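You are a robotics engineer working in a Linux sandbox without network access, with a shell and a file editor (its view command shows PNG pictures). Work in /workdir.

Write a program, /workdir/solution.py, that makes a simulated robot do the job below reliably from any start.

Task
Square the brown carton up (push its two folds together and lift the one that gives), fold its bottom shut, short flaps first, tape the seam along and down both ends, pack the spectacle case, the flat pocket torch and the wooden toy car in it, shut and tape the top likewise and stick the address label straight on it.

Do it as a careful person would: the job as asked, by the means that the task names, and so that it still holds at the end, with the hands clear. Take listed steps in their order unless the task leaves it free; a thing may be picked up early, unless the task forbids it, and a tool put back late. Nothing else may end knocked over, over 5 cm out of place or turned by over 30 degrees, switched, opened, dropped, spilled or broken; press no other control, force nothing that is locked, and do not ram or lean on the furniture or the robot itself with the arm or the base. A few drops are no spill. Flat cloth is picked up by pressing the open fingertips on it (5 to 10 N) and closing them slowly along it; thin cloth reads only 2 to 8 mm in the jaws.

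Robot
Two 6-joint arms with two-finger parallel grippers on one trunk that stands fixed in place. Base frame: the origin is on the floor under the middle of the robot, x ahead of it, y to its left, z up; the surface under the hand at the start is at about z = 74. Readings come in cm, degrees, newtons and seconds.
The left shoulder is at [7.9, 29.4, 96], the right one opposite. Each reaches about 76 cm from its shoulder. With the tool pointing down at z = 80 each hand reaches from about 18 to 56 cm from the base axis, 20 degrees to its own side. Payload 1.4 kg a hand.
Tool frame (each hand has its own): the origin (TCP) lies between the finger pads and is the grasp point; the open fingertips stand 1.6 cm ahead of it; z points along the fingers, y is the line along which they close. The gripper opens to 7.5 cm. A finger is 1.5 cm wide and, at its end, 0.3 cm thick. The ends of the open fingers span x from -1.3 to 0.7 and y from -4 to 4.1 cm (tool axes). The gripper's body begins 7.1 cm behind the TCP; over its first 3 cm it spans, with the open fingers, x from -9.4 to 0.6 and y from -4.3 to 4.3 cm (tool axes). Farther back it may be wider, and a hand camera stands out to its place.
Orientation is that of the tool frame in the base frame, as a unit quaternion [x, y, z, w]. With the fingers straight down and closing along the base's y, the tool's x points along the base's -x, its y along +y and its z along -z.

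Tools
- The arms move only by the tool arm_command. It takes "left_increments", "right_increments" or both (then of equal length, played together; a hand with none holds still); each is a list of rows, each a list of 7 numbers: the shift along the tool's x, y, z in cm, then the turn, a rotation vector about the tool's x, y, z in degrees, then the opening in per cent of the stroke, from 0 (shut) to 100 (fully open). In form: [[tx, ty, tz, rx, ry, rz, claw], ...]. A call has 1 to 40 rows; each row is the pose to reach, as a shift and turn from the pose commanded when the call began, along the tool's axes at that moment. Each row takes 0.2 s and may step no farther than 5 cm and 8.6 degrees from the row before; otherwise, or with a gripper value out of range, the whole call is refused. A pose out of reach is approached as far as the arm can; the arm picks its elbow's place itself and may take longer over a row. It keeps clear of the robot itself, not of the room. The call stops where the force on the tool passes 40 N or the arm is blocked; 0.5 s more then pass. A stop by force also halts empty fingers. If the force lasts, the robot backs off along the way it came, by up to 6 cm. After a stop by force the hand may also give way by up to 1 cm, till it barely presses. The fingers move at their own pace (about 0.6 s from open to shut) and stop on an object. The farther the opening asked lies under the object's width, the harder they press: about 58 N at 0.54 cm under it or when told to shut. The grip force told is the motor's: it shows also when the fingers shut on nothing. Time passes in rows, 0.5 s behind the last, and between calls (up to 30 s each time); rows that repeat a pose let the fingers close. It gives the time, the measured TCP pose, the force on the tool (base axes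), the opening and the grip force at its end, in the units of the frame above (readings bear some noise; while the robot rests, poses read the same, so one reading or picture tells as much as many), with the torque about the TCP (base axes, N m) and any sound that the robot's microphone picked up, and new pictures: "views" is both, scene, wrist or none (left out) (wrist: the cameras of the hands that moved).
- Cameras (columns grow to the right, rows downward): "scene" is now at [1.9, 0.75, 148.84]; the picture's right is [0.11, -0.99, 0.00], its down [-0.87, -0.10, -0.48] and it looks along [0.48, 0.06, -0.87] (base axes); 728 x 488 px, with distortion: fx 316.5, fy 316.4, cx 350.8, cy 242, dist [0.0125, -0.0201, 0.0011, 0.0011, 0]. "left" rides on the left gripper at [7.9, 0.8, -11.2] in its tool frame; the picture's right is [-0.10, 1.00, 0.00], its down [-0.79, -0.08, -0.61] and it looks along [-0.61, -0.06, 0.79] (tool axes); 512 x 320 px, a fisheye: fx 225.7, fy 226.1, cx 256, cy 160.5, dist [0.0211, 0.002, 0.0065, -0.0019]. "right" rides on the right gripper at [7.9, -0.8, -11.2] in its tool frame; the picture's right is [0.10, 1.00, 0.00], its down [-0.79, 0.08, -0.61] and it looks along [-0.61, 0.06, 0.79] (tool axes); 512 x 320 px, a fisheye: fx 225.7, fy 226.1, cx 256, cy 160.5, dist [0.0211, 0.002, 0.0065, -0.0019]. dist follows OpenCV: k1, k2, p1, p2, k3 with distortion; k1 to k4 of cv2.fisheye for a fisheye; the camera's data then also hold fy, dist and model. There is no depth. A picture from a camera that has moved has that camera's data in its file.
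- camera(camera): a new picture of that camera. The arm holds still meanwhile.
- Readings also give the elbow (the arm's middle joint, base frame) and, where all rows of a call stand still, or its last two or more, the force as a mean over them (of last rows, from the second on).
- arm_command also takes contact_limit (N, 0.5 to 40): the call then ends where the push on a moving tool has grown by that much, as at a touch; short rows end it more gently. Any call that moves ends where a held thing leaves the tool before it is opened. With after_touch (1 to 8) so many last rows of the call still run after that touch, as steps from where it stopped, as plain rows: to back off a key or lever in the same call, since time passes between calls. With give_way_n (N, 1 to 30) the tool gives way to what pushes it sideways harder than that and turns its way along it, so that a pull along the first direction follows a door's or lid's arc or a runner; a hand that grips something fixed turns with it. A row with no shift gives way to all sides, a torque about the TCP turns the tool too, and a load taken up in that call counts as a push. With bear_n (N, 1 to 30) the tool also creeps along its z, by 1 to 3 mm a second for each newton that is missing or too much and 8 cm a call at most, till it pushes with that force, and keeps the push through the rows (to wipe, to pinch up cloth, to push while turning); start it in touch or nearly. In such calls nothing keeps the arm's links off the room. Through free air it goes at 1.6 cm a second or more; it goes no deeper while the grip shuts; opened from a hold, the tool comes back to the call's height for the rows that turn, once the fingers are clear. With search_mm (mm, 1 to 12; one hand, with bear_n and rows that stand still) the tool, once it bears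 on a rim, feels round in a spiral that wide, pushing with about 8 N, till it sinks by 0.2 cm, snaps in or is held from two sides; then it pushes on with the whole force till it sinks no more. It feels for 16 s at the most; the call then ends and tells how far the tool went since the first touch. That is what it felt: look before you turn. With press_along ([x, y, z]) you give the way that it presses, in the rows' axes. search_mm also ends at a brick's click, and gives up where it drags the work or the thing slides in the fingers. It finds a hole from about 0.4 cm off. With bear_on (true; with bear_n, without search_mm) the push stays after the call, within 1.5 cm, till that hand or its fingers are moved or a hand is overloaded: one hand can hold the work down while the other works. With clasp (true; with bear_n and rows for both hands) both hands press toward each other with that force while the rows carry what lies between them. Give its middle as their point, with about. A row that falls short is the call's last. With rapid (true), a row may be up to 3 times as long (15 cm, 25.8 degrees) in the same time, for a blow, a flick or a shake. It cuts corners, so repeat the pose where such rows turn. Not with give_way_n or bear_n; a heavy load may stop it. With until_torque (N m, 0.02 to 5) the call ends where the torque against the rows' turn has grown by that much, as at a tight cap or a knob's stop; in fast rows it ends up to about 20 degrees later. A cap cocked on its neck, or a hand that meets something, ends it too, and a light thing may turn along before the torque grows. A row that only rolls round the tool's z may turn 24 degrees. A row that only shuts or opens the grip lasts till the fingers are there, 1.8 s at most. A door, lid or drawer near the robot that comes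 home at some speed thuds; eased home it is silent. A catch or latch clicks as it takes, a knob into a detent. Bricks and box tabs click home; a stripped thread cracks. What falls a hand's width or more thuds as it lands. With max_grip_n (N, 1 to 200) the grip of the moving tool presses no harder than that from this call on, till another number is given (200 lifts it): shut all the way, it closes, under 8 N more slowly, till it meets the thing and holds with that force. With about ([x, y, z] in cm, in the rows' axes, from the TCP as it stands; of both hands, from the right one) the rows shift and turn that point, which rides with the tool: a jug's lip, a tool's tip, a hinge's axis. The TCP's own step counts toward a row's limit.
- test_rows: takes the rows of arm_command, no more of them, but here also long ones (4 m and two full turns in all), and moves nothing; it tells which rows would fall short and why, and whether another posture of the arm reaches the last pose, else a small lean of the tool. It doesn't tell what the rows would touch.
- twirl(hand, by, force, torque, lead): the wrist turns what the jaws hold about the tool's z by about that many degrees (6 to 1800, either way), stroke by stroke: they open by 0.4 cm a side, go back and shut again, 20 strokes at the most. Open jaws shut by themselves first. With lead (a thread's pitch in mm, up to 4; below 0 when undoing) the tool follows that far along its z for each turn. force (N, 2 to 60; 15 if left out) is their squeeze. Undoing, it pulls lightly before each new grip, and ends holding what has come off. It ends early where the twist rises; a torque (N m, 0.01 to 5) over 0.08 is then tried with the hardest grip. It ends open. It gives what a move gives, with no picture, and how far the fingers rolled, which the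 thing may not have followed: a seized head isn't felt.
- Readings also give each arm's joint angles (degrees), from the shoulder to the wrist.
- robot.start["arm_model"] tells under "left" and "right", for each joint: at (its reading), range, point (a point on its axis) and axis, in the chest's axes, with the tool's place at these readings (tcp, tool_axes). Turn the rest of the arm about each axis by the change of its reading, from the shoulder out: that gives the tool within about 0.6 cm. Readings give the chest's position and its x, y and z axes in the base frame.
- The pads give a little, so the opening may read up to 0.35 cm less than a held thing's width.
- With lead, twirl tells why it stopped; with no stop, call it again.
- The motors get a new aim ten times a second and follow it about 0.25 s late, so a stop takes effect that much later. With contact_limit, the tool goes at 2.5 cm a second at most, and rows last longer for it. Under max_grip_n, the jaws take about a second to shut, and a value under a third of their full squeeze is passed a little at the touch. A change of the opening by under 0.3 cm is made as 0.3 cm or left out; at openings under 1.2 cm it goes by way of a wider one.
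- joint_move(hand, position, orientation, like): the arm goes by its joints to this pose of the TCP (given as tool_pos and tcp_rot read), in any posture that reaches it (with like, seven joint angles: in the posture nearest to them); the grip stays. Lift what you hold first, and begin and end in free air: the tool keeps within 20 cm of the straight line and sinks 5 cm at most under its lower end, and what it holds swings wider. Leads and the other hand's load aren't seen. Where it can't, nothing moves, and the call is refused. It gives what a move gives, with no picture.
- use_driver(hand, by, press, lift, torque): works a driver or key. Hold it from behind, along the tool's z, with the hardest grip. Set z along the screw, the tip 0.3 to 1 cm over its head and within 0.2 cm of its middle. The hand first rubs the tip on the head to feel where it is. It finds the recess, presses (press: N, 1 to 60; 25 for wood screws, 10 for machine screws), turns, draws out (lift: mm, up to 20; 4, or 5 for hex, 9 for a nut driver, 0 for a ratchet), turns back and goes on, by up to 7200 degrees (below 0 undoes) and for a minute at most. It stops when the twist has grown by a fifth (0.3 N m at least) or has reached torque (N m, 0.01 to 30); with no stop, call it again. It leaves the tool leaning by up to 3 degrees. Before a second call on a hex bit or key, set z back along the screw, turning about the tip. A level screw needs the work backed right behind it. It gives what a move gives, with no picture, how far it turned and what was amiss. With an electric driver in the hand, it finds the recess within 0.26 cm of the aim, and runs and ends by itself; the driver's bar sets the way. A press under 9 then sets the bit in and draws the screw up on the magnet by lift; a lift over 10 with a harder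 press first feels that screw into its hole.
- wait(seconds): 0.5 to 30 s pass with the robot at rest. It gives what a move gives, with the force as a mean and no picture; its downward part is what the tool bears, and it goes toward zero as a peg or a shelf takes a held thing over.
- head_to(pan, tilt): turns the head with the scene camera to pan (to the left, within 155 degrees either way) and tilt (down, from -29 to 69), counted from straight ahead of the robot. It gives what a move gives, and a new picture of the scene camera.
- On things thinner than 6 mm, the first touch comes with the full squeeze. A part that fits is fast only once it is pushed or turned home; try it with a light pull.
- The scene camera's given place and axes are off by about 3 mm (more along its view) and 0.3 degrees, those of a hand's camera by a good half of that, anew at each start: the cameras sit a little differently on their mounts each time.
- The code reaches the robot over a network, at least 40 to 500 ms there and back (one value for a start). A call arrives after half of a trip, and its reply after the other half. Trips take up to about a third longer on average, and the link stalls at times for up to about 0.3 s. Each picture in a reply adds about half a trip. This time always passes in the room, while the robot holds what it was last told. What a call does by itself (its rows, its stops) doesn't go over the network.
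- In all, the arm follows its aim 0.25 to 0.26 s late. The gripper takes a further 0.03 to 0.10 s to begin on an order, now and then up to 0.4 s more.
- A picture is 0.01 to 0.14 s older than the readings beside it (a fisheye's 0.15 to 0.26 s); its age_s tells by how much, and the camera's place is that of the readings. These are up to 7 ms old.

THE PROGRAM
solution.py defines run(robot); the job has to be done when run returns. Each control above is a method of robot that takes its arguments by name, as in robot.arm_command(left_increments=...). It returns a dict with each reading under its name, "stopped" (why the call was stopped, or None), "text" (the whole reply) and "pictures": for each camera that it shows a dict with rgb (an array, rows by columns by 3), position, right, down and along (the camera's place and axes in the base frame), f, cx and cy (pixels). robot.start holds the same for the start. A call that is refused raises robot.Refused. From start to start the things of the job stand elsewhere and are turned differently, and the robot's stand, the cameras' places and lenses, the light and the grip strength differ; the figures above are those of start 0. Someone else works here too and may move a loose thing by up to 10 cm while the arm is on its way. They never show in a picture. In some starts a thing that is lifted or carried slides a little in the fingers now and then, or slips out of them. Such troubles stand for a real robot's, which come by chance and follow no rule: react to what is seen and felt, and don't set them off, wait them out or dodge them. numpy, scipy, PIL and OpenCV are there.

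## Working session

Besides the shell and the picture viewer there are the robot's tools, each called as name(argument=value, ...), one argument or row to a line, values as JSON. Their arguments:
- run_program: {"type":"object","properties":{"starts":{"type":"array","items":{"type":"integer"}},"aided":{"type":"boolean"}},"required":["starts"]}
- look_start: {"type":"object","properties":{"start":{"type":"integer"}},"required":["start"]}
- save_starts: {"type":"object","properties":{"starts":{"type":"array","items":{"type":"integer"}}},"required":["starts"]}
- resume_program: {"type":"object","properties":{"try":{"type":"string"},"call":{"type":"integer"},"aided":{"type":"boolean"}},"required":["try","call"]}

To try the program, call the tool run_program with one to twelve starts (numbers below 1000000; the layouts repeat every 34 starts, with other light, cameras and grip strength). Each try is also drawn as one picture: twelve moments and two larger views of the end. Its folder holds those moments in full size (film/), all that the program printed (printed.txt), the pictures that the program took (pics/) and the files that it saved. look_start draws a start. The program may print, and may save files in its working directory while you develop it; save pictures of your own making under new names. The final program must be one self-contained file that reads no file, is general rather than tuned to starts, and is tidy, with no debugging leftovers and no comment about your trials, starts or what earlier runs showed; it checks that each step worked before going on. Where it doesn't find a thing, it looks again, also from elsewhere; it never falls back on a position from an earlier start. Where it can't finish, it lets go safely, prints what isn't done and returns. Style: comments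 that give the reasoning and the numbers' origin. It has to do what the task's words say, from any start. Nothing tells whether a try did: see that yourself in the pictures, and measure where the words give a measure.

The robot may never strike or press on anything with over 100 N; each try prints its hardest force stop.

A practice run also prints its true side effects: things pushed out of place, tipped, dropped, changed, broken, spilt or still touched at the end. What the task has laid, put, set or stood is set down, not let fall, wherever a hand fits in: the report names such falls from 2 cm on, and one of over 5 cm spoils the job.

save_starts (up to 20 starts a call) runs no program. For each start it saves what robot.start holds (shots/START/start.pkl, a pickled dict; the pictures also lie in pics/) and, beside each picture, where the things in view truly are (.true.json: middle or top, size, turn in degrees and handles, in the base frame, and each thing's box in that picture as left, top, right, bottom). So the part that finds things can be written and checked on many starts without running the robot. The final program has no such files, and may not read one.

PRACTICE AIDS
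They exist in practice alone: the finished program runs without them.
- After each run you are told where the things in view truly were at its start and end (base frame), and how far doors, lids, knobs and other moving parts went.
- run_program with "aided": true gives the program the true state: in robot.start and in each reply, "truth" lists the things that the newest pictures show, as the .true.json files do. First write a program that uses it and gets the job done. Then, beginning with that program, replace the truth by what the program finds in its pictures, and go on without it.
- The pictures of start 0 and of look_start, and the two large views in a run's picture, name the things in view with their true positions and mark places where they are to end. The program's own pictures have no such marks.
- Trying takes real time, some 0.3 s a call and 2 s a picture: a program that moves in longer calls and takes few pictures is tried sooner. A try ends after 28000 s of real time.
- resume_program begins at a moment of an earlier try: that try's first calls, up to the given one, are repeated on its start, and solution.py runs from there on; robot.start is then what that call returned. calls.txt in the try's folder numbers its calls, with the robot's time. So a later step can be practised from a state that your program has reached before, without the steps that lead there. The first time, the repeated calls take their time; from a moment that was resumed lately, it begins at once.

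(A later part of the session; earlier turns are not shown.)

run_program(
  starts=[168,144,145,148,150,137,140,146,151,152,153,154],
  aided=true,
)

```text
start 168: the program ran to its end; ended at 1093 s after 496 calls; force stops 0; side effects: none; picture: runs/084_start168/film.png
truly, at the start (base frame, cm): brown carton middle [51.9, -22.9, 74.2], turned -88.0 degrees; spectacle case middle [47.7, 3.0, 75.7], turned -125.0 degrees; brown carton inside top [47.4, -23.0, 82.3], turned -88.0 degrees; flat pocket torch middle [71.0, -21.0, 75.5], turned 137.0 degrees; wooden toy car middle [36.2, -2.2, 75.9], turned 99.0 degrees; address label middle [75.4, 1.1, 81.5], turned -80.0 degrees; brown carton left bottom flap middle [43.0, -20.2, 74.8], turned to 0.0 degrees (shut 90.0, open 0.0); brown carton front bottom flap middle [42.8, -23.2, 74.2], turned to 0.0 degrees (shut 90.0, open 0.0); brown carton back bottom flap middle [43.5, -39.2, 75.1], turned to 0.0 degrees (shut 90.0, open 0.0); brown carton left wall middle [51.8, -19.8, 74.8], turned to 2.0 degrees (shut 90.0, open 0.0); brown carton back wall middle [52.6, -38.8, 75.1], turned to 178.0 degrees (shut 90.0, open 0.0); brown carton left top flap middle [60.5, -19.5, 74.8], turned to 0.0 degrees (shut 90.0, open 0.0); brown carton front top flap middle [61.0, -22.5, 74.2], turned to 0.0 degrees (shut 90.0, open 0.0); brown carton back top flap middle [61.7, -38.4, 75.1], turned to 0.0 degrees (shut 90.0, open 0.0)
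truly, at the end (base frame, cm): brown carton inside top [46.0, -23.9, 74.8], turned -57.0 degrees; flat pocket torch middle [60.2, 1.9, 75.5], turned -150.0 degrees; address label middle [75.4, 1.1, 81.5], turned -80.0 degrees; brown carton back top flap middle [38.1, -29.1, 88.2], turned to -18.3 degrees (shut 90.0, open 0.0)
truly, parts that move: brown carton left bottom flap turns from 90 (shut) to 0 (open) degrees: 0 at the start, 0 to 98.3 on the way, 89.8 at the end; brown carton front bottom flap turns from 90 (shut) to 0 (open) degrees: 0 at the start, -37.8 to 90.3 on the way, 90.1 at the end; brown carton back bottom flap turns from 90 (shut) to 0 (open) degrees: 0 at the start, -1.2 to 90.3 on the way, 90.1 at the end; brown carton left wall turns from 90 (shut) to 0 (open) degrees: 2 at the start, 2 to 133.3 on the way, 89.7 at the end; brown carton back wall turns from 90 (shut) to 0 (open) degrees: 178 at the start, 46.7 to 178 on the way, 90.3 at the end; brown carton left top flap turns from 90 (shut) to 0 (open) degrees: 0 at the start, 0 to 0 on the way, -0 at the end; brown carton front top flap turns from 90 (shut) to 0 (open) degrees: 0 at the start, -32.2 to 1.9 on the way, -12.7 at the end; brown carton back top flap turns from 90 (shut) to 0 (open) degrees: 0 at the start, -40.7 to 1.7 on the way, -18.3 at the end

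start 144: the program ran to its end; ended at 864 s after 404 calls; force stops 0; side effects: none; picture: runs/084_start144/film.png
truly, at the start (base frame, cm): brown carton middle [52.0, -17.0, 74.2], turned -90.0 degrees; spectacle case middle [45.7, 24.6, 75.7], turned 23.0 degrees; brown carton inside top [47.5, -17.0, 82.3], turned -90.0 degrees; flat pocket torch middle [55.4, -1.6, 75.5], turned -163.0 degrees; wooden toy car middle [50.3, 13.2, 75.9], turned -11.0 degrees; address label middle [71.5, 8.0, 81.5], turned -90.0 degrees; brown carton left bottom flap middle [43.3, -14.0, 74.8], turned to 0.0 degrees (shut 90.0, open 0.0); brown carton front bottom flap middle [42.9, -17.0, 74.2], turned to 0.0 degrees (shut 90.0, open 0.0); brown carton left wall middle [52.0, -14.0, 74.8], turned to 2.0 degrees (shut 90.0, open 0.0); brown carton back bottom flap middle [42.9, -33.0, 75.1], turned to 0.0 degrees (shut 90.0, open 0.0); brown carton back wall middle [52.0, -33.0, 75.1], turned to 178.0 degrees (shut 90.0, open 0.0); brown carton left top flap middle [60.7, -14.0, 74.8], turned to 0.0 degrees (shut 90.0, open 0.0); brown carton front top flap middle [61.1, -17.0, 74.2], turned to 0.0 degrees (shut 90.0, open 0.0); brown carton back top flap middle [61.1, -33.0, 75.1], turned to 0.0 degrees (shut 90.0, open 0.0)
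truly, at the end (base frame, cm): brown carton middle [52.0, 27.8, 93.9], turned -16.0 degrees; spectacle case middle [45.2, 25.4, 75.7], turned 20.0 degrees; brown carton inside top [53.2, 32.1, 85.8], turned -16.0 degrees; flat pocket torch middle [39.0, 4.9, 75.5], turned -138.0 degrees; wooden toy car middle [51.0, 10.4, 75.9], turned 11.0 degrees; address label middle [71.5, 8.0, 81.5], turned -90.0 degrees; brown carton left wall middle [41.5, 30.9, 85.7], turned to 87.8 degrees (shut 90.0, open 0.0); brown carton left bottom flap middle [46.8, 34.3, 85.9], turned to 88.7 degrees (shut 90.0, open 0.0); brown carton left top flap middle [39.1, 22.5, 85.7], turned to 1.0 degrees (shut 90.0, open 0.0)
truly, parts that move: brown carton left bottom flap turns from 90 (shut) to 0 (open) degrees: 0 at the start, -16 to 140.7 on the way, 88.7 at the end; brown carton front bottom flap turns from 90 (shut) to 0 (open) degrees: 0 at the start, -38.1 to 90.3 on the way, 51.6 at the end; brown carton left wall turns from 90 (shut) to 0 (open) degrees: 2 at the start, 2 to 135 on the way, 87.8 at the end; brown carton back bottom flap turns from 90 (shut) to 0 (open) degrees: 0 at the start, -16.8 to 83.2 on the way, 40.5 at the end; brown carton back wall turns from 90 (shut) to 0 (open) degrees: 178 at the start, 45 to 178 on the way, 92.2 at the end; brown carton left top flap turns from 90 (shut) to 0 (open) degrees: 0 at the start, -4.6 to 2.4 on the way, 1 at the end; brown carton front top flap turns from 90 (shut) to 0 (open) degrees: 0 at the start, -6.5 to 9.9 on the way, -1.2 at the end; brown carton back top flap turns from 90 (shut) to 0 (open) degrees: 0 at the start, -4.4 to 11.5 on the way, 2.4 at the end

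start 145: the program ran to its end; ended at 3137 s after 2025 calls; force stops 0; side effects: none; picture: runs/084_start145/film.png
truly, at the start (base frame, cm): brown carton middle [34.7, -10.1, 74.2], turned -88.0 degrees; spectacle case middle [27.8, 28.4, 75.7], turned 161.0 degrees; brown carton inside top [30.3, -10.3, 82.3], turned -88.0 degrees; flat pocket torch middle [48.2, 21.3, 75.5], turned 55.0 degrees; wooden toy car middle [35.1, 13.2, 75.9], turned -26.0 degrees; address label middle [59.4, 11.4, 81.5], turned -82.0 degrees; brown carton left wall middle [34.6, -7.1, 74.8], turned to 2.0 degrees (shut 90.0, open 0.0); brown carton left bottom flap middle [25.9, -7.4, 74.8], turned to 0.0 degrees (shut 90.0, open 0.0); brown carton front bottom flap middle [25.6, -10.4, 74.2], turned to 0.0 degrees (shut 90.0, open 0.0); brown carton left top flap middle [43.4, -6.8, 74.8], turned to 0.0 degrees (shut 90.0, open 0.0); brown carton front top flap middle [43.9, -9.8, 74.2], turned to 0.0 degrees (shut 90.0, open 0.0); brown carton back wall middle [35.3, -26.1, 75.1], turned to 178.0 degrees (shut 90.0, open 0.0); brown carton back bottom flap middle [26.2, -26.4, 75.1], turned to 0.0 degrees (shut 90.0, open 0.0); brown carton back top flap middle [44.4, -25.8, 75.1], turned to 0.0 degrees (shut 90.0, open 0.0); label feeder middle [62.0, 11.8, 77.7], turned -82.0 degrees; carton leaflet middle [70.1, -21.1, 87.3], turned -97.0 degrees
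truly, at the end (base frame, cm): brown carton middle [37.4, -28.3, 74.2], turned -125.0 degrees; spectacle case middle [27.8, 28.4, 75.7], turned 161.0 degrees; brown carton inside top [33.8, -25.7, 82.3], turned -125.0 degrees; flat pocket torch middle [48.2, 21.3, 75.5], turned 55.0 degrees; wooden toy car middle [35.1, 13.2, 75.9], turned -26.0 degrees; address label middle [59.4, 11.4, 81.5], turned -82.0 degrees; brown carton right bottom flap middle [19.3, -38.8, 74.5], turned to -0.0 degrees (shut 90.0, open 0.0); brown carton right wall middle [26.4, -43.8, 74.5], turned to 2.0 degrees (shut 90.0, open 0.0); brown carton back bottom flap middle [20.7, -36.1, 75.1], turned to 0.0 degrees (shut 90.0, open 0.0); brown carton back wall middle [28.2, -41.3, 75.1], turned to 178.0 degrees (shut 90.0, open 0.0); brown carton back top flap middle [35.6, -46.6, 75.1], turned to 0.0 degrees (shut 90.0, open 0.0)
truly, parts that move: brown carton left wall turns from 90 (shut) to 0 (open) degrees: 2 at the start, 2 to 2 on the way, 2 at the end; brown carton left bottom flap turns from 90 (shut) to 0 (open) degrees: 0 at the start, 0 to 0 on the way, 0 at the end; brown carton front bottom flap turns from 90 (shut) to 0 (open) degrees: 0 at the start, 0 to 0 on the way, 0 at the end; brown carton left top flap turns from 90 (shut) to 0 (open) degrees: 0 at the start, 0 to 0 on the way, 0 at the end; brown carton front top flap turns from 90 (shut) to 0 (open) degrees: 0 at the start, 0 to 0 on the way, 0 at the end; brown carton back wall turns from 90 (shut) to 0 (open) degrees: 178 at the start, 178 to 178 on the way, 178 at the end; brown carton back bottom flap turns from 90 (shut) to 0 (open) degrees: 0 at the start, 0 to 0 on the way, 0 at the end; brown carton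 back top flap turns from 90 (shut) to 0 (open) degrees: 0 at the start, 0 to 0 on the way, 0 at the end

start 148: the program ran to its end; ended at 295 s after 145 calls; force stops 3, the hardest at 45 N; side effects: none; picture: runs/084_start148/film.png
truly, at the start (base frame, cm): brown carton middle [34.3, -13.2, 74.2], turned -73.0 degrees; spectacle case middle [32.4, 22.1, 75.7], turned 146.0 degrees; brown carton inside top [30.0, -14.4, 82.3], turned -73.0 degrees; flat pocket torch middle [46.6, 5.8, 75.5], turned 14.0 degrees; wooden toy car middle [46.5, 17.5, 75.9], turned 98.0 degrees; address label middle [61.7, 6.5, 81.5], turned -76.0 degrees; brown carton left wall middle [33.4, -10.3, 74.8], turned to 2.0 degrees (shut 90.0, open 0.0); brown carton back wall middle [38.9, -28.5, 75.1], turned to 178.0 degrees (shut 90.0, open 0.0); brown carton front bottom flap middle [25.6, -15.8, 74.2], turned to 0.0 degrees (shut 90.0, open 0.0); brown carton left bottom flap middle [25.1, -12.8, 74.8], turned to 0.0 degrees (shut 90.0, open 0.0); brown carton back bottom flap middle [30.1, -31.1, 75.1], turned to 0.0 degrees (shut 90.0, open 0.0); brown carton front top flap middle [43.1, -10.5, 74.2], turned to 0.0 degrees (shut 90.0, open 0.0); brown carton left top flap middle [41.8, -7.8, 74.8], turned to 0.0 degrees (shut 90.0, open 0.0); brown carton back top flap middle [47.6, -25.8, 75.1], turned to 0.0 degrees (shut 90.0, open 0.0); carton leaflet middle [63.9, -29.6, 87.3], turned -89.0 degrees; label feeder middle [64.2, 7.1, 77.7], turned -76.0 degrees
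truly, at the end (base frame, cm): spectacle case middle [32.4, 22.1, 75.7], turned 146.0 degrees; brown carton inside top [35.5, -1.3, 82.3], turned -114.0 degrees; flat pocket torch middle [55.2, 20.9, 75.5], turned 62.0 degrees; wooden toy car middle [45.5, 24.5, 75.9], turned 62.0 degrees; address label middle [61.7, 6.5, 81.5], turned -76.0 degrees; blue tape gun middle [38.8, -63.7, 76.9], turned -7.0 degrees
truly, parts that move: brown carton left wall turns from 90 (shut) to 0 (open) degrees: 2 at the start, 2 to 117.1 on the way, 64.6 at the end; brown carton back wall turns from 90 (shut) to 0 (open) degrees: 178 at the start, 62.9 to 178 on the way, 115.4 at the end; brown carton front bottom flap turns from 90 (shut) to 0 (open) degrees: 0 at the start, 0 to 0 on the way, 0 at the end; brown carton left bottom flap turns from 90 (shut) to 0 (open) degrees: 0 at the start, 0 to 0 on the way, 0 at the end; brown carton back bottom flap turns from 90 (shut) to 0 (open) degrees: 0 at the start, 0 to 0 on the way, 0 at the end; brown carton front top flap turns from 90 (shut) to 0 (open) degrees: 0 at the start, 0 to 0 on the way, 0 at the end; brown carton left top flap turns from 90 (shut) to 0 (open) degrees: 0 at the start, 0 to 7.5 on the way, 1.4 at the end; brown carton back top flap turns from 90 (shut) to 0 (open) degrees: 0 at the start, -1.5 to 0 on the way, -1.2 at the end

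start 150: the program ran to its end; ended at 606 s after 310 calls; force stops 0; side effects: lost carton left is still touched; picture: runs/084_start150/film.png
truly, at the start (base frame, cm): brown carton middle [50.5, -13.2, 74.2], turned -97.0 degrees; spectacle case middle [51.3, 35.7, 75.7], turned 123.0 degrees; brown carton inside top [46.1, -12.7, 82.3], turned -97.0 degrees; flat pocket torch middle [54.3, 10.9, 75.5], turned 149.0 degrees; wooden toy car middle [41.7, 20.2, 75.9], turned -150.0 degrees; address label middle [67.1, 25.5, 81.5], turned -74.0 degrees; brown carton left bottom flap middle [42.2, -9.2, 74.8], turned to 0.0 degrees (shut 90.0, open 0.0); brown carton front bottom flap middle [41.5, -12.1, 74.2], turned to 0.0 degrees (shut 90.0, open 0.0); brown carton back bottom flap middle [39.6, -28.0, 75.1], turned to 0.0 degrees (shut 90.0, open 0.0); brown carton left wall middle [50.9, -10.2, 74.8], turned to 2.0 degrees (shut 90.0, open 0.0); brown carton back wall middle [48.6, -29.1, 75.1], turned to 178.0 degrees (shut 90.0, open 0.0); brown carton left top flap middle [59.6, -11.3, 74.8], turned to 0.0 degrees (shut 90.0, open 0.0); brown carton front top flap middle [59.6, -14.3, 74.2], turned to 0.0 degrees (shut 90.0, open 0.0)
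truly, at the end (base frame, cm): brown carton middle [28.2, -10.4, 86.4], turned 0.0 degrees; spectacle case middle [51.3, 35.7, 75.7], turned 123.0 degrees; flat pocket torch middle [54.3, 10.9, 75.5], turned 149.0 degrees; wooden toy car middle [41.7, 20.2, 75.9], turned -150.0 degrees
truly, parts that move: brown carton left bottom flap turns from 90 (shut) to 0 (open) degrees: 0 at the start, -0.6 to 103 on the way, 87 at the end; brown carton front bottom flap turns from 90 (shut) to 0 (open) degrees: 0 at the start, -35.3 to 90.3 on the way, 44.3 at the end; brown carton back bottom flap turns from 90 (shut) to 0 (open) degrees: 0 at the start, -12.9 to 90.3 on the way, 48.6 at the end; brown carton left wall turns from 90 (shut) to 0 (open) degrees: 2 at the start, 2 to 135 on the way, 89.9 at the end; brown carton back wall turns from 90 (shut) to 0 (open) degrees: 178 at the start, 45 to 178 on the way, 90.1 at the end; brown carton left top flap turns from 90 (shut) to 0 (open) degrees: 0 at the start, -1.7 to 0 on the way, -1 at the end; brown carton front top flap turns from 90 (shut) to 0 (open) degrees: 0 at the start, -8.4 to 6.3 on the way, 0 at the end; brown carton back top flap turns from 90 (shut) to 0 (open) degrees: 0 at the start, -1.1 to 4.8 on the way, 1.3 at the end

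start 137: the program ran to its end; ended at 1492 s after 688 calls; force stops 0; side effects: none; picture: runs/084_start137/film.png
truly, at the start (base frame, cm): brown carton middle [49.8, -10.0, 74.2], turned -83.0 degrees; spectacle case middle [57.0, 23.7, 75.7], turned -165.0 degrees; brown carton inside top [45.4, -10.5, 82.3], turned -83.0 degrees; flat pocket torch middle [46.6, 11.4, 75.5], turned -27.0 degrees; wooden toy car middle [31.8, 3.1, 75.9], turned -92.0 degrees; address label middle [66.5, 7.7, 81.5], turned -64.0 degrees; brown carton left bottom flap middle [40.8, -8.0, 74.8], turned to 0.0 degrees (shut 90.0, open 0.0); brown carton front bottom flap middle [40.7, -11.1, 74.2], turned to 0.0 degrees (shut 90.0, open 0.0); brown carton back bottom flap middle [42.6, -26.9, 75.1], turned to 0.0 degrees (shut 90.0, open 0.0); brown carton left wall middle [49.4, -7.0, 74.8], turned to 2.0 degrees (shut 90.0, open 0.0); brown carton back wall middle [51.7, -25.9, 75.1], turned to 178.0 degrees (shut 90.0, open 0.0); brown carton left top flap middle [58.1, -6.0, 74.8], turned to 0.0 degrees (shut 90.0, open 0.0); brown carton front top flap middle [58.9, -8.9, 74.2], turned to 0.0 degrees (shut 90.0, open 0.0); label feeder middle [68.9, 8.9, 77.7], turned -64.0 degrees; brown carton back top flap middle [60.7, -24.8, 75.1], turned to 0.0 degrees (shut 90.0, open 0.0)
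truly, at the end (base frame, cm): brown carton middle [49.9, -13.0, 79.2], turned -50.0 degrees; flat pocket torch middle [40.9, -19.4, 79.6], turned -51.0 degrees
truly, parts that move: brown carton left bottom flap turns from 90 (shut) to 0 (open) degrees: 0 at the start, -1.8 to 102.5 on the way, 89.7 at the end; brown carton front bottom flap turns from 90 (shut) to 0 (open) degrees: 0 at the start, -37.1 to 90.3 on the way, 89.9 at the end; brown carton back bottom flap turns from 90 (shut) to 0 (open) degrees: 0 at the start, -11.6 to 90.3 on the way, 90 at the end; brown carton left wall turns from 90 (shut) to 0 (open) degrees: 2 at the start, 2 to 129.9 on the way, 89.9 at the end; brown carton back wall turns from 90 (shut) to 0 (open) degrees: 178 at the start, 50.1 to 178 on the way, 90.1 at the end; brown carton left top flap turns from 90 (shut) to 0 (open) degrees: 0 at the start, -1.4 to 91.4 on the way, 89.9 at the end; brown carton front top flap turns from 90 (shut) to 0 (open) degrees: 0 at the start, -35.4 to 90.3 on the way, 90.1 at the end; brown carton back top flap turns from 90 (shut) to 0 (open) degrees: 0 at the start, -37.1 to 90.3 on the way, 90.2 at the end

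start 140: the program ran to its end; ended at 869 s after 438 calls; force stops 0; side effects: none; picture: runs/084_start140/film.png
truly, at the start (base frame, cm): brown carton middle [37.9, -21.1, 74.2], turned -88.0 degrees; spectacle case middle [51.0, 26.0, 75.7], turned 169.0 degrees; brown carton inside top [33.4, -21.2, 82.3], turned -88.0 degrees; flat pocket torch middle [44.8, 5.6, 75.5], turned 157.0 degrees; wooden toy car middle [27.9, 3.4, 75.9], turned 78.0 degrees; address label middle [58.3, 6.6, 81.5], turned -118.0 degrees; brown carton left bottom flap middle [29.0, -18.4, 74.8], turned to 0.0 degrees (shut 90.0, open 0.0); brown carton front bottom flap middle [28.7, -21.4, 74.2], turned to 0.0 degrees (shut 90.0, open 0.0); brown carton left wall middle [37.8, -18.1, 74.8], turned to 2.0 degrees (shut 90.0, open 0.0); brown carton left top flap middle [46.5, -17.8, 74.8], turned to 0.0 degrees (shut 90.0, open 0.0); brown carton back bottom flap middle [29.3, -37.4, 75.1], turned to 0.0 degrees (shut 90.0, open 0.0); brown carton front top flap middle [47.0, -20.8, 74.2], turned to 0.0 degrees (shut 90.0, open 0.0); brown carton back wall middle [38.4, -37.1, 75.1], turned to 178.0 degrees (shut 90.0, open 0.0); brown carton back top flap middle [47.6, -36.7, 75.1], turned to 0.0 degrees (shut 90.0, open 0.0)
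truly, at the end (base frame, cm): brown carton middle [35.1, -42.7, 87.1], turned -11.0 degrees; spectacle case middle [51.0, 26.0, 75.7], turned 169.0 degrees; flat pocket torch middle [44.8, 5.6, 75.5], turned 157.0 degrees; wooden toy car middle [27.9, 3.4, 75.9], turned 78.0 degrees; address label middle [58.3, 6.6, 81.5], turned -118.0 degrees; brown carton front bottom flap middle [35.3, -41.7, 96.2], turned to 13.7 degrees (shut 90.0, open 0.0); brown carton left bottom flap middle [29.9, -33.4, 92.1], turned to 85.9 degrees (shut 90.0, open 0.0); brown carton left wall middle [26.0, -32.5, 87.1], turned to 88.2 degrees (shut 90.0, open 0.0); brown carton left top flap middle [26.0, -32.5, 78.4], turned to -0.1 degrees (shut 90.0, open 0.0); brown carton front top flap middle [35.2, -42.6, 78.0], turned to 0.8 degrees (shut 90.0, open 0.0); brown carton back wall middle [38.8, -26.7, 87.1], turned to 91.8 degrees (shut 90.0, open 0.0)
truly, parts that move: brown carton left bottom flap turns from 90 (shut) to 0 (open) degrees: 0 at the start, -1.2 to 90 on the way, 85.9 at the end; brown carton front bottom flap turns from 90 (shut) to 0 (open) degrees: 0 at the start, -39 to 87.5 on the way, 13.7 at the end; brown carton left wall turns from 90 (shut) to 0 (open) degrees: 2 at the start, 2 to 132.9 on the way, 88.2 at the end; brown carton left top flap turns from 90 (shut) to 0 (open) degrees: 0 at the start, -0.1 to 0 on the way, -0.1 at the end; brown carton back bottom flap turns from 90 (shut) to 0 (open) degrees: 0 at the start, -5.5 to 90.3 on the way, 51.2 at the end; brown carton front top flap turns from 90 (shut) to 0 (open) degrees: 0 at the start, -0.1 to 2.9 on the way, 0.8 at the end; brown carton back wall turns from 90 (shut) to 0 (open) degrees: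 178 at the start, 47.1 to 178 on the way, 91.8 at the end; brown carton back top flap turns from 90 (shut) to 0 (open) degrees: 0 at the start, -1 to 10.3 on the way, 0.6 at the end

start 146: the program ran to its end; ended at 1792 s after 741 calls; force stops 0; side effects: none; picture: runs/084_start146/film.png
truly, at the start (base frame, cm): brown carton middle [53.4, -19.8, 74.2], turned -112.0 degrees; spectacle case middle [47.1, 32.6, 75.7], turned -164.0 degrees; brown carton inside top [49.3, -18.1, 82.3], turned -112.0 degrees; flat pocket torch middle [56.1, 17.9, 75.5], turned -25.0 degrees; wooden toy car middle [51.4, 0.7, 75.9], turned 16.0 degrees; address label middle [68.8, 14.8, 81.5], turned -84.0 degrees; brown carton front bottom flap middle [44.9, -16.4, 74.2], turned to 0.0 degrees (shut 90.0, open 0.0); brown carton left bottom flap middle [46.4, -13.7, 74.8], turned to 0.0 degrees (shut 90.0, open 0.0); brown carton back bottom flap middle [38.9, -31.2, 75.1], turned to 0.0 degrees (shut 90.0, open 0.0); brown carton right bottom flap middle [38.1, -34.1, 74.5], turned to -0.0 degrees (shut 90.0, open 0.0); brown carton left wall middle [54.5, -17.0, 74.8], turned to 2.0 degrees (shut 90.0, open 0.0); brown carton back wall middle [47.4, -34.6, 75.1], turned to 178.0 degrees (shut 90.0, open 0.0); brown carton left top flap middle [62.6, -20.3, 74.8], turned to 0.0 degrees (shut 90.0, open 0.0); brown carton back top flap middle [55.8, -38.1, 75.1], turned to 0.0 degrees (shut 90.0, open 0.0)
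truly, at the end (base frame, cm): brown carton middle [51.7, -13.0, 79.2], turned -47.0 degrees; wooden toy car middle [48.9, -15.7, 76.6], turned -46.0 degrees; address label middle [47.9, -15.5, 84.5], turned -136.0 degrees
truly, parts that move: brown carton front bottom flap turns from 90 (shut) to 0 (open) degrees: 0 at the start, -38.7 to 90.3 on the way, 90 at the end; brown carton left bottom flap turns from 90 (shut) to 0 (open) degrees: 0 at the start, -2.6 to 101.5 on the way, 89.7 at the end; brown carton back bottom flap turns from 90 (shut) to 0 (open) degrees: 0 at the start, -6.3 to 90.3 on the way, 90 at the end; brown carton right bottom flap turns from 90 (shut) to 0 (open) degrees: -0 at the start, -1.5 to 125.1 on the way, 89.7 at the end; brown carton left wall turns from 90 (shut) to 0 (open) degrees: 2 at the start, 2 to 129.2 on the way, 89.2 at the end; brown carton back wall turns from 90 (shut) to 0 (open) degrees: 178 at the start, 50.8 to 178 on the way, 90.8 at the end; brown carton left top flap turns from 90 (shut) to 0 (open) degrees: 0 at the start, 0 to 91.9 on the way, 90 at the end; brown carton back top flap turns from 90 (shut) to 0 (open) degrees: 0 at the start, -40.1 to 90.3 on the way, 90.3 at the end

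start 151: the program ran to its end; ended at 1573 s after 706 calls; force stops 0; side effects: none; picture: runs/084_start151/film.png
truly, at the start (base frame, cm): spectacle case middle [40.4, 19.1, 75.7], turned -177.0 degrees; brown carton inside top [36.7, -21.4, 82.3], turned -110.0 degrees; flat pocket torch middle [43.7, 1.4, 75.5], turned -75.0 degrees; wooden toy car middle [32.6, 1.7, 75.9], turned -12.0 degrees; address label middle [65.7, -5.1, 81.5], turned -72.0 degrees; brown carton left bottom flap middle [33.7, -17.1, 74.8], turned to 0.0 degrees (shut 90.0, open 0.0); brown carton front bottom flap middle [32.3, -19.8, 74.2], turned to 0.0 degrees (shut 90.0, open 0.0); brown carton left wall middle [41.9, -20.0, 74.8], turned to 2.0 degrees (shut 90.0, open 0.0); brown carton back bottom flap middle [26.9, -34.9, 75.1], turned to 0.0 degrees (shut 90.0, open 0.0); brown carton back wall middle [35.5, -37.9, 75.1], turned to 178.0 degrees (shut 90.0, open 0.0); brown carton left top flap middle [50.1, -23.0, 74.8], turned to 0.0 degrees (shut 90.0, open 0.0); brown carton front top flap middle [49.5, -25.9, 74.2], turned to 0.0 degrees (shut 90.0, open 0.0); brown carton back top flap middle [44.1, -41.0, 75.1], turned to 0.0 degrees (shut 90.0, open 0.0)
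truly, at the end (base frame, cm): brown carton middle [47.3, -20.1, 79.2], turned -55.0 degrees; flat pocket torch middle [37.3, -27.1, 79.6], turned -56.0 degrees; address label middle [43.2, -22.8, 84.5], turned -144.0 degrees; brown carton back wall middle [34.1, -29.7, 79.2], turned to 90.3 degrees (shut 90.0, open 0.0); brown carton back top flap middle [37.4, -27.3, 84.3], turned to 90.1 degrees (shut 90.0, open 0.0)
truly, parts that move: brown carton left bottom flap turns from 90 (shut) to 0 (open) degrees: 0 at the start, 0 to 91.6 on the way, 89.7 at the end; brown carton front bottom flap turns from 90 (shut) to 0 (open) degrees: 0 at the start, -38.8 to 90.3 on the way, 89.9 at the end; brown carton left wall turns from 90 (shut) to 0 (open) degrees: 2 at the start, 2 to 133.5 on the way, 89.7 at the end; brown carton back bottom flap turns from 90 (shut) to 0 (open) degrees: 0 at the start, -12.3 to 90.3 on the way, 89.9 at the end; brown carton back wall turns from 90 (shut) to 0 (open) degrees: 178 at the start, 46.5 to 178 on the way, 90.3 at the end; brown carton left top flap turns from 90 (shut) to 0 (open) degrees: 0 at the start, -0.7 to 90.2 on the way, 89.8 at the end; brown carton front top flap turns from 90 (shut) to 0 (open) degrees: 0 at the start, -33.5 to 90.3 on the way, 90.1 at the end; brown carton back top flap turns from 90 (shut) to 0 (open) degrees: 0 at the start, -38.4 to 90.3 on the way, 90.1 at the end

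start 152: the program ran to its end; ended at 516 s after 223 calls; force stops 0; side effects: none; picture: runs/084_start152/film.png
truly, at the start (base frame, cm): brown carton middle [55.1, -23.1, 74.2], turned -103.0 degrees; spectacle case middle [53.8, 17.9, 75.7], turned -160.0 degrees; brown carton inside top [50.8, -22.1, 82.3], turned -103.0 degrees; flat pocket torch middle [59.7, 0.1, 75.5], turned -79.0 degrees; wooden toy car middle [46.6, -2.5, 75.9], turned -172.0 degrees; address label middle [75.8, -6.2, 81.5], turned -89.0 degrees; brown carton front bottom flap middle [46.2, -21.1, 74.2], turned to 0.0 degrees (shut 90.0, open 0.0); brown carton left bottom flap middle [47.2, -18.2, 74.8], turned to 0.0 degrees (shut 90.0, open 0.0); brown carton back bottom flap middle [42.7, -36.7, 75.1], turned to 0.0 degrees (shut 90.0, open 0.0); brown carton right bottom flap middle [42.5, -39.7, 74.5], turned to -0.0 degrees (shut 90.0, open 0.0); brown carton left wall middle [55.8, -20.1, 74.8], turned to 2.0 degrees (shut 90.0, open 0.0); brown carton back wall middle [51.6, -38.7, 75.1], turned to 178.0 degrees (shut 90.0, open 0.0); brown carton left top flap middle [64.3, -22.0, 74.8], turned to 0.0 degrees (shut 90.0, open 0.0); brown carton front top flap middle [64.0, -25.1, 74.2], turned to 0.0 degrees (shut 90.0, open 0.0); brown carton back top flap middle [60.6, -40.7, 75.1], turned to 0.0 degrees (shut 90.0, open 0.0)
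truly, at the end (base frame, cm): brown carton middle [29.3, -28.6, 87.1], turned -56.0 degrees; spectacle case middle [53.8, 17.9, 75.7], turned -160.0 degrees; flat pocket torch middle [59.7, 0.1, 75.5], turned -79.0 degrees; wooden toy car middle [40.1, 7.4, 75.9], turned -150.0 degrees; address label middle [75.8, -6.2, 81.5], turned -89.0 degrees; brown carton front bottom flap middle [28.3, -29.3, 96.1], turned to -17.4 degrees (shut 90.0, open 0.0); brown carton right bottom flap middle [40.6, -30.4, 93.5], turned to 65.7 degrees (shut 90.0, open 0.0); brown carton front top flap middle [29.4, -28.5, 78.0], turned to 1.3 degrees (shut 90.0, open 0.0); brown carton right wall middle [42.6, -33.5, 87.1], turned to 87.4 degrees (shut 90.0, open 0.0)
truly, parts that move: brown carton front bottom flap turns from 90 (shut) to 0 (open) degrees: 0 at the start, -37.8 to 0.1 on the way, -17.4 at the end; brown carton left bottom flap turns from 90 (shut) to 0 (open) degrees: 0 at the start, -2.1 to 90.9 on the way, 51.9 at the end; brown carton back bottom flap turns from 90 (shut) to 0 (open) degrees: 0 at the start, -66 to 83.8 on the way, -24.5 at the end; brown carton right bottom flap turns from 90 (shut) to 0 (open) degrees: -0 at the start, -0 to 110.6 on the way, 65.7 at the end; brown carton left wall turns from 90 (shut) to 0 (open) degrees: 2 at the start, 2 to 130.7 on the way, 87.4 at the end; brown carton back wall turns from 90 (shut) to 0 (open) degrees: 178 at the start, 49.3 to 178 on the way, 92.6 at the end; brown carton left top flap turns from 90 (shut) to 0 (open) degrees: 0 at the start, 0 to 5.8 on the way, 1.2 at the end; brown carton front top flap turns from 90 (shut) to 0 (open) degrees: 0 at the start, 0 to 3.2 on the way, 1.3 at the end

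start 153: the program ran to its end; ended at 1531 s after 712 calls; force stops 0; side effects: none; picture: runs/084_start153/film.png
truly, at the start (base frame, cm): brown carton middle [38.9, -14.5, 74.2], turned -73.0 degrees; spectacle case middle [38.2, 25.8, 75.7], turned -132.0 degrees; brown carton inside top [34.6, -15.8, 82.3], turned -73.0 degrees; flat pocket torch middle [45.1, 8.0, 75.5], turned 57.0 degrees; wooden toy car middle [31.4, 5.1, 75.9], turned -76.0 degrees; address label middle [54.1, 25.2, 81.5], turned -127.0 degrees; brown carton left wall middle [38.0, -11.6, 74.8], turned to 2.0 degrees (shut 90.0, open 0.0); brown carton left bottom flap middle [29.6, -14.2, 74.8], turned to 0.0 degrees (shut 90.0, open 0.0); brown carton front bottom flap middle [30.1, -17.2, 74.2], turned to 0.0 degrees (shut 90.0, open 0.0); brown carton left top flap middle [46.4, -9.1, 74.8], turned to 0.0 degrees (shut 90.0, open 0.0); brown carton front top flap middle [47.6, -11.9, 74.2], turned to 0.0 degrees (shut 90.0, open 0.0); brown carton back wall middle [43.5, -29.8, 75.1], turned to 178.0 degrees (shut 90.0, open 0.0); brown carton back bottom flap middle [34.7, -32.5, 75.1], turned to 0.0 degrees (shut 90.0, open 0.0); label feeder middle [56.1, 23.6, 77.7], turned -127.0 degrees; brown carton back top flap middle [52.2, -27.2, 75.1], turned to 0.0 degrees (shut 90.0, open 0.0); blue tape gun middle [42.6, -52.7, 76.9], turned 10.0 degrees
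truly, at the end (base frame, cm): brown carton middle [49.0, -13.3, 79.2], turned -50.0 degrees; flat pocket torch middle [41.7, -20.8, 79.6], turned -67.0 degrees; wooden toy car middle [44.5, -15.3, 76.4], turned 128.0 degrees; address label middle [46.0, -17.4, 84.5], turned -141.0 degrees; blue tape gun middle [43.8, -52.3, 76.9], turned 5.0 degrees
truly, parts that move: brown carton left wall turns from 90 (shut) to 0 (open) degrees: 2 at the start, 2 to 133.7 on the way, 89.9 at the end; brown carton left bottom flap turns from 90 (shut) to 0 (open) degrees: 0 at the start, 0 to 97.6 on the way, 89.7 at the end; brown carton front bottom flap turns from 90 (shut) to 0 (open) degrees: 0 at the start, -39.5 to 90.3 on the way, 90 at the end; brown carton left top flap turns from 90 (shut) to 0 (open) degrees: 0 at the start, -0.9 to 95.9 on the way, 89.9 at the end; brown carton front top flap turns from 90 (shut) to 0 (open) degrees: 0 at the start, -32.8 to 90.3 on the way, 90 at the end; brown carton back wall turns from 90 (shut) to 0 (open) degrees: 178 at the start, 46.3 to 178 on the way, 90.1 at the end; brown carton back bottom flap turns from 90 (shut) to 0 (open) degrees: 0 at the start, -13.7 to 90.3 on the way, 90 at the end; brown carton back top flap turns from 90 (shut) to 0 (open) degrees: 0 at the start, -39.9 to 90.3 on the way, 90.2 at the end

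start 154: the program ran to its end; ended at 1447 s after 675 calls; force stops 1, the hardest at 40 N; side effects: none; picture: runs/084_start154/film.png
truly, at the start (base frame, cm): brown carton middle [51.8, -16.8, 74.2], turned -79.0 degrees; spectacle case middle [55.4, 18.2, 75.7], turned 170.0 degrees; brown carton inside top [47.5, -17.6, 82.3], turned -79.0 degrees; flat pocket torch middle [50.6, 5.7, 75.5], turned 97.0 degrees; wooden toy car middle [38.0, 15.9, 75.9], turned 63.0 degrees; address label middle [73.9, 8.9, 81.5], turned -121.0 degrees; brown carton left bottom flap middle [42.7, -15.5, 74.8], turned to 0.0 degrees (shut 90.0, open 0.0); brown carton front bottom flap middle [42.9, -18.5, 74.2], turned to 0.0 degrees (shut 90.0, open 0.0); brown carton left wall middle [51.3, -13.8, 74.8], turned to 2.0 degrees (shut 90.0, open 0.0); brown carton back bottom flap middle [45.8, -34.2, 75.1], turned to 0.0 degrees (shut 90.0, open 0.0); brown carton left top flap middle [59.9, -12.2, 74.8], turned to 0.0 degrees (shut 90.0, open 0.0); brown carton back wall middle [54.8, -32.5, 75.1], turned to 178.0 degrees (shut 90.0, open 0.0); brown carton front top flap middle [60.8, -15.1, 74.2], turned to 0.0 degrees (shut 90.0, open 0.0); brown carton back top flap middle [63.8, -30.8, 75.1], turned to 0.0 degrees (shut 90.0, open 0.0)
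truly, at the end (base frame, cm): wooden toy car middle [47.7, -16.7, 76.4], turned -50.0 degrees; address label middle [73.9, 8.9, 81.5], turned -121.0 degrees
truly, parts that move: brown carton left bottom flap turns from 90 (shut) to 0 (open) degrees: 0 at the start, -2 to 91.4 on the way, 89.7 at the end; brown carton front bottom flap turns from 90 (shut) to 0 (open) degrees: 0 at the start, -39.5 to 90.3 on the way, 89.9 at the end; brown carton left wall turns from 90 (shut) to 0 (open) degrees: 2 at the start, 2 to 131.3 on the way, 89.9 at the end; brown carton back bottom flap turns from 90 (shut) to 0 (open) degrees: 0 at the start, -14.2 to 90.3 on the way, 89.9 at the end; brown carton left top flap turns from 90 (shut) to 0 (open) degrees: 0 at the start, -1.8 to 90 on the way, 87.3 at the end; brown carton back wall turns from 90 (shut) to 0 (open) degrees: 178 at the start, 48.7 to 178 on the way, 90.1 at the end; brown carton front top flap turns from 90 (shut) to 0 (open) degrees: 0 at the start, -38.3 to 90.3 on the way, 52 at the end; brown carton back top flap turns from 90 (shut) to 0 (open) degrees: 0 at the start, -37.7 to 90.3 on the way, 52 at the end
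```

```bash
cd /workdir && cat tools/b2 && tools/b2 084 2>&1 | cut -c1-220 | head -150
```

```text
#!/usr/bin/env python3
# tools/b2 RUN [starts]: only troubles, compactly
import sys,glob,re
for d in sorted(glob.glob(f'/workdir/runs/{sys.argv[1]}_start*'),key=lambda d:int(d.split('start')[1])):
    n=d.split('start')[1]
    if sys.argv[2:] and n not in sys.argv[2:]: continue
    L=open(d+'/printed.txt').read().split('\n'); out=[]; last=''
    for i,l in enumerate(L):
        m=re.match(r'(?:== \S+ |  !! margin |)#?(\d+) ',l.replace('  !! margin ','#')) 
        if m: last=m.group(1)
        if l.startswith('Trouble'): out.append(re.sub(r'[;(].*|a move was ','',l[9:])[:60]+' '+re.sub(r":\d+|['\[\] ]",'',L[i+1].replace('   at ','')).replace(',','>')[:90])
        elif l.startswith('   taping:'): out.append(f'#{last} '+l.strip()[:60])
        elif l.startswith(('Not done','The carton is','Traceback')): out.append(l[:60])
        elif 'leant on' in l: out.append('#'+last+' '+re.search(r'the \w+ [\w ]+? leant on[^|]*',l).group(0).replace('leant on something, up to','leant')[:50].strip())
        elif l.startswith('  plan') and float(l.split()[1])<-1: out.append(f'#{last}'+l[:100])
    ded=[]
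    for o in out:
        k=re.sub(r'[-\d.]+','',o)
        if ded and ded[-1][0]==k: ded[-1][2]+=1
        else: ded.append([k,o,1])
    print(f'-- {n} (L{int(n)%34})')
    for k,o,c in (ded if len(ded)<12 else ded[:9]+ded[-2:]): print('  ',o,f'x{c}' if c>1 else '')
-- 137 (L1)
   The carton is packed, taped and labelled. 
-- 140 (L4)
   #211  plan -1.5 take a long flap by its end (9.0, 82) l work4/ball8@3=-0.4 
   cannot get hold of a flap #252shut_end>shut_near_flap>pinch_long_flap>grasp_flap x3
   #379  plan -12.1 take a long flap by its end (9.0, 82) l own@2=-2.9 
   found no way to take a long flap by its end #417shut_end>shut_near_flap>pinch_long_flap 
   Not done: fold the bottom shut; tape the bottom; turn the ca 
-- 144 (L8)
   lost sight of the carton #91form_carton>set_square>take_long_flap>grasp_flap>arrive>still_there>see_again 
   #97  plan -2.8 take a long flap (8, 15, 1) r q3=91@4=-0.6 
   the right hand has met something on its way #130shut_end>ready_gun>move_gun>take_gun>take>travel 
   #209  plan -2.6 hold the short flaps (8, 20, 3) r work10/ball36@3=-2.0 
   #354 taping: the carton has been pushed away 
   lost sight of the carton #369tape_seam>see_again 
   lost sight of the carton #375take_stock>see_again x3
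   Not done: tape the bottom; turn the carton over; pack the go 
-- 145 (L9)
   the carton did not open #492form_carton>square_up x4
   Not done: square the carton up; fold the bottom shut; tape t 
-- 146 (L10)
   The carton is packed, taped and labelled. 
-- 148 (L12)
   #3  plan -1.6 reach the carton's folds ((28, 10, 0, 0), (20, 0, 0, 0)) l label@7=-1.4 r own@5=0.4 
   stopped in row 1  #61form_carton>square_up>make_room>move_good>take_good>take>settle x2
   #77  plan -1.3 reach the carton's folds ((28, 0, 0, 0), (20, 0, 0, 0)) l label@8=-1.3 r own@5=1.6 
   #139  plan -4.7 stand the carton up (25, 7, -75, 6.2) l work12/ball23@1=-2.6 
   found no way to stand the carton up #141form_carton>stand_up 
   #144  plan -4.5 stand the carton up (25, 7, -75, 6.2) l work12/ball23@1=-2.7 
   found no way to stand the carton up #144form_carton>stand_up 
   Not done: square the carton up; fold the bottom shut; tape t 
-- 150 (L14)
   #259 taping: the carton has been pushed away 
   lost sight of the carton #276tape_seam>see_again 
   lost sight of the carton #282take_stock>see_again x3
   Not done: tape the bottom; turn the carton over; pack the go 
-- 151 (L15)
   #650  plan -1.4 reach the label (1, -30, 30, 20) l work1/ball38@0=0.4 
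   The carton is packed, taped and labelled. 
-- 152 (L16)
   the left hand has met something on its way #187shut_end>shut_near_flap>to_bench>slide_to>carry_clasped>travel 
   lost sight of the carton #195take_stock>see_again x3
   Not done: fold the bottom shut; tape the bottom; turn the ca 
-- 153 (L17)
   The carton is packed, taped and labelled. 
-- 154 (L18)
   #622 taping: a move was stopped in row 23 (right hand): the held  
   cannot find the tape gun #633tape_seam>search 
   cannot find the tape gun #639take_stock>search x3
   cannot find the tape gun #656return_gun>search 
   cannot find the tape gun #662take_stock>search x3
   Not done: tape the top; stick the label on; lay the tape gun 
-- 168 (L32)
   #3  plan -1.2 move the flat pocket torch () right [61.  3.] 
   #384  plan -1.4 move the flat pocket torch () left [37.  0.] 
   #384  plan -99.0 move the flat pocket torch None - 
   found no way to move the flat pocket torch #458pack>pack_good>move_good>take_good>take>plan 
   #461  plan -1.3 move the flat pocket torch () left [37.  0.] 
   #461  plan -99.0 move the flat pocket torch None - 
   found no way to move the flat pocket torch #463pack>pack_good>move_good>take_good>take>plan 
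   #467  plan -1.2 move the flat pocket torch () left [37.  0.] 
   #467  plan -99.0 move the flat pocket torch None - 
   found no way to move the flat pocket torch #475pack>pack_good>move_good>take_good>take>plan 
   Not done: pack the goods; fold the top shut; tape the top; s 
```

```bash
cd /workdir && grep -h "astray\|feeder" runs/084_start*/printed.txt | awk '{printf "%s; ", $0} END {print ""}' | tr -s ' '; for s in 150; do echo "--- $s"; awk '/== bend_short_flap/{f=1} f' runs/084_start$s/printed.txt | cut -c1-200 | head -70; done
```

```text
 astray 0.0 lever 5.0; astray 1.0 lever 3.9; astray 0.0 lever 5.4; astray -0.0 lever 5.5; feeder -0.4 True; astray -0.5 lever 4.7; astray 3.1 lever 2.1; astray -2.6 lever -1.2; astray -0.6 lever 5.7; astray 1.6 lever 3.4; astray -0.0 lever 5.0; astray 1.2 lever 3.8; astray 0.1 lever 5.5; astray 0.3 lever 5.2; feeder -0.9 True; astray -0.4 lever 5.3; astray 0.0 lever 4.8; astray -0.7 lever 4.3; astray -0.1 lever 4.6; astray -0.1 lever 5.4; astray -0.1 lever 5.6; feeder 0.3 True; astray -0.9 lever 4.6; astray -0.1 lever 4.5; astray 0.2 lever 4.6; astray -0.0 lever 5.5; astray 0.1 lever 5.3; feeder 0.2 True; astray 0.0 lever 4.9; astray 0.2 lever 4.3; astray 0.0 lever 5.5; astray -0.0 lever 5.3; astray -0.5 lever 4.1; astray -0.0 lever 4.9; 
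--- 150
== bend_short_flap #93 t189 cpu11
   seen [ 46.6 -25.8  87. ] -60 90 moved [ 0.  -0.5] err [-0.2 -0.5 -0. ] 0 true shear [88.3] tilt 90
   seen [ 46.6 -25.7  87. ] -60 90 moved [-0.  0.] err [-0.2 -0.5 -0. ] 0 true shear [88.3] tilt 90
== iron_short_flap #100 t214 cpu11
   seen [ 46.2 -25.3  87. ] -59 90 moved [-0.3  0.5] err [-0.2 -0.4 -0. ] 1 true shear [88.4] tilt 90
   seen [ 46.3 -25.3  87. ] -60 90 moved [ 0. -0.] err [-0.2 -0.4 -0. ] 0 true shear [88.4] tilt 90
== bend_short_flap #111 t244 cpu12
   seen [ 46.5 -24.9  87. ] -57 89 moved [0.3 0.3] err [-0.3 -0.3 -0. ] 0 true shear [88.9] tilt 90
   seen [ 46.4 -24.8  87. ] -57 89 moved [-0.1  0.1] err [-0.4 -0.2 -0. ] 0 true shear [88.9] tilt 90
== iron_short_flap #119 t271 cpu13
   seen [ 45.6 -23.6  87. ] -57 90 moved [-0.9  1.3] err [-0.3 -0.5 -0. ] 1 true shear [88.6] tilt 90
   seen [ 45.7 -23.6  87. ] -58 90 moved [0.1 0.1] err [-0.3 -0.4 -0. ] 0 true shear [88.6] tilt 90
   seen [ 45.6 -23.7  87. ] -58 90 moved [-0.1 -0.1] err [-0.3 -0.4 -0. ] 0 true shear [88.2] tilt 90
   seen [ 45.8 -23.2  87. ] -56 90 moved [-0.2 -0.2] err [-0.3 -0.5 -0.2] 1 true shear [87.7] tilt 90
== spread_near_flap #137 t307 cpu15
   seen [ 44.2 -23.8  87. ] -55 90 moved [-1.6 -0.6] err [-0.  -0.8 -0.2] 1 true shear [86.5] tilt 90
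== hold_short_flaps #142 t323 cpu15
   seen [ 48.9 -23.   87. ] -58 90 moved [2.9 0. ] err [ 0.2 -0.2 -0. ] -10 true shear [87.6] tilt 80
   seen [ 47.6 -21.5  87. ] -47 90 moved [-1.3  1.5] err [ 0.2 -0.1 -0.9] 0 true shear [87.6] tilt 90
   seen [ 47.1 -22.2  87. ] -48 90 moved [-0.5 -0.7] err [-0.1 -0.4 -0. ] 0 true shear [87.6] tilt 90
   astray -0.4 lever 5.3
== finish_long_flap #168 t368 cpu17
== slide_to #168 t368 cpu17
   seen [ 47.2 -22.4  87. ] -48 90 moved [ 0.1 -0.2] err [ 0.  -0.6 -0. ] 0 true shear [87.6] tilt 90
   seen [ 45.7 -23.4  87. ] -46 90 moved [-1.5 -1. ] err [ 0.1 -0.5 -0.2] 0 true shear [87.6] tilt 90
   seen [ 44.4 -26.   87. ] -59 90 moved [-1.6 -3. ] err [ 0.7 -1.3 -1.2] 1 true shear [90.1] tilt 90
   seen [ 43.5 -24.5  87. ] -58 90 moved [-0.9  1.5] err [-0.2 -0.4 -0. ] 1 true shear [88.3] tilt 90
   seen [ 44.  -24.2  87. ] -57 90 moved [0.4 0.3] err [-0.2 -0.4 -0. ] 1 true shear [88.5] tilt 90
   astray 0.0 lever 4.8
== finish_long_flap #199 t420 cpu19
== shut_end #200 t428 cpu20
   seen [ 44.  -24.3  87. ] -57 90 moved [ 0.1 -0.1] err [-0.2 -0.5 -0. ] 1 true shear [88.5] tilt 90
   clasp 2.0 lacking 4.7 nearer 0.0 give 0.12
   clasp 2.0 lacking -3.8 nearer 0.6 give 0.12
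   seen [ 43.5 -18.8  87. ] -49 90 moved [-0.5  0.7] err [-0.4 -0.3 -0. ] 0 true shear [89.9] tilt 90
== slide_to #209 t449 cpu21
   seen [ 43.4 -18.8  87. ] -48 90 moved [-0.1 -0. ] err [-0.5 -0.4 -0. ] 1 true shear [89.9] tilt 90
   seen [ 44.4 -17.2  87. ] -44 90 moved [0.9 1.5] err [-0.8 -1.  -0. ] 4 true shear [89.5] tilt 90
   dark 90 181 jut 95 114
   seen [42.8 -9.6 87. ] -37 90 moved [-1.5  7.6] err [-1.3  0.9 -3. ] -2 true shear [90.4] tilt 89
   seen [ 39.9 -10.   87. ] -25 90 moved [-2.9 -0.4] err [-0.6 -0.3 -0. ] 1 true shear [90.2] tilt 90
   seen [40.2 -9.6 87. ] -22 90 moved [0.3 0.4] err [ 0.1 -0.  -0. ] 4 true shear [90.2] tilt 90
   seen [41.  -8.1 87. ] -27 90 moved [1.1 1.9] err [-0.1 -0.5 -0.2] 1 true shear [89.7] tilt 89
   dark 7 37 jut 59 101
   seen [35.4 -2.1 87. ] -13 90 moved [-5.6  6. ] err [-2.   0.3 -3. ] 0 true shear [89.8] tilt 87
   seen [28.1 -1.9 87. ] 5 90 moved [-7.3  0.2] err [0.2 0.6 0.5] 3 true shear [90.0] tilt 91
   seen [26.  -2.6 87. ] 2 90 moved [-2.1 -0.7] err [-2.2 -0.2  0.5] 1 true shear [89.9] tilt 91
   seen [26.7 -2.4 87. ] -1 90 moved [0.7 0.2] err [-1.9  0.   0.5] -2 true shear [89.9] tilt 91
   seen [26.2 -2.4 87. ] 0 90 moved [0.1 0.2] err [-2.1 -0.2  0.6] 0 true shear [89.9] tilt 90
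   dark 48 296 jut 0 68
   gape 0.09
== press_long_flaps #259 t514 cpu25
   taping: the carton has been pushed away
   carton not seen
Trouble: lost sight of the carton
   at #276  ['tape_seam:2621', 'see_again:1788']
   carton not seen
Trouble: lost sight of the carton
   at #282  ['take_stock:3081', 'see_again:1788']
   carton not seen
Trouble: lost sight of the carton
   at #288  ['take_stock:3081', 'see_again:1788']
   carton not seen
Trouble: lost sight of the carton
   at #294  ['take_stock:3081', 'see_again:1788']
== moved tape gun #308 t602 cpu34
== return_gun #309 t602 cpu34
Not done: tape the bottom; turn the carton over; pack the goods; fold the top shut; tape the top; stick the label on
== done #309 t602 cpu34
                                                                                                                                                                                                        
```

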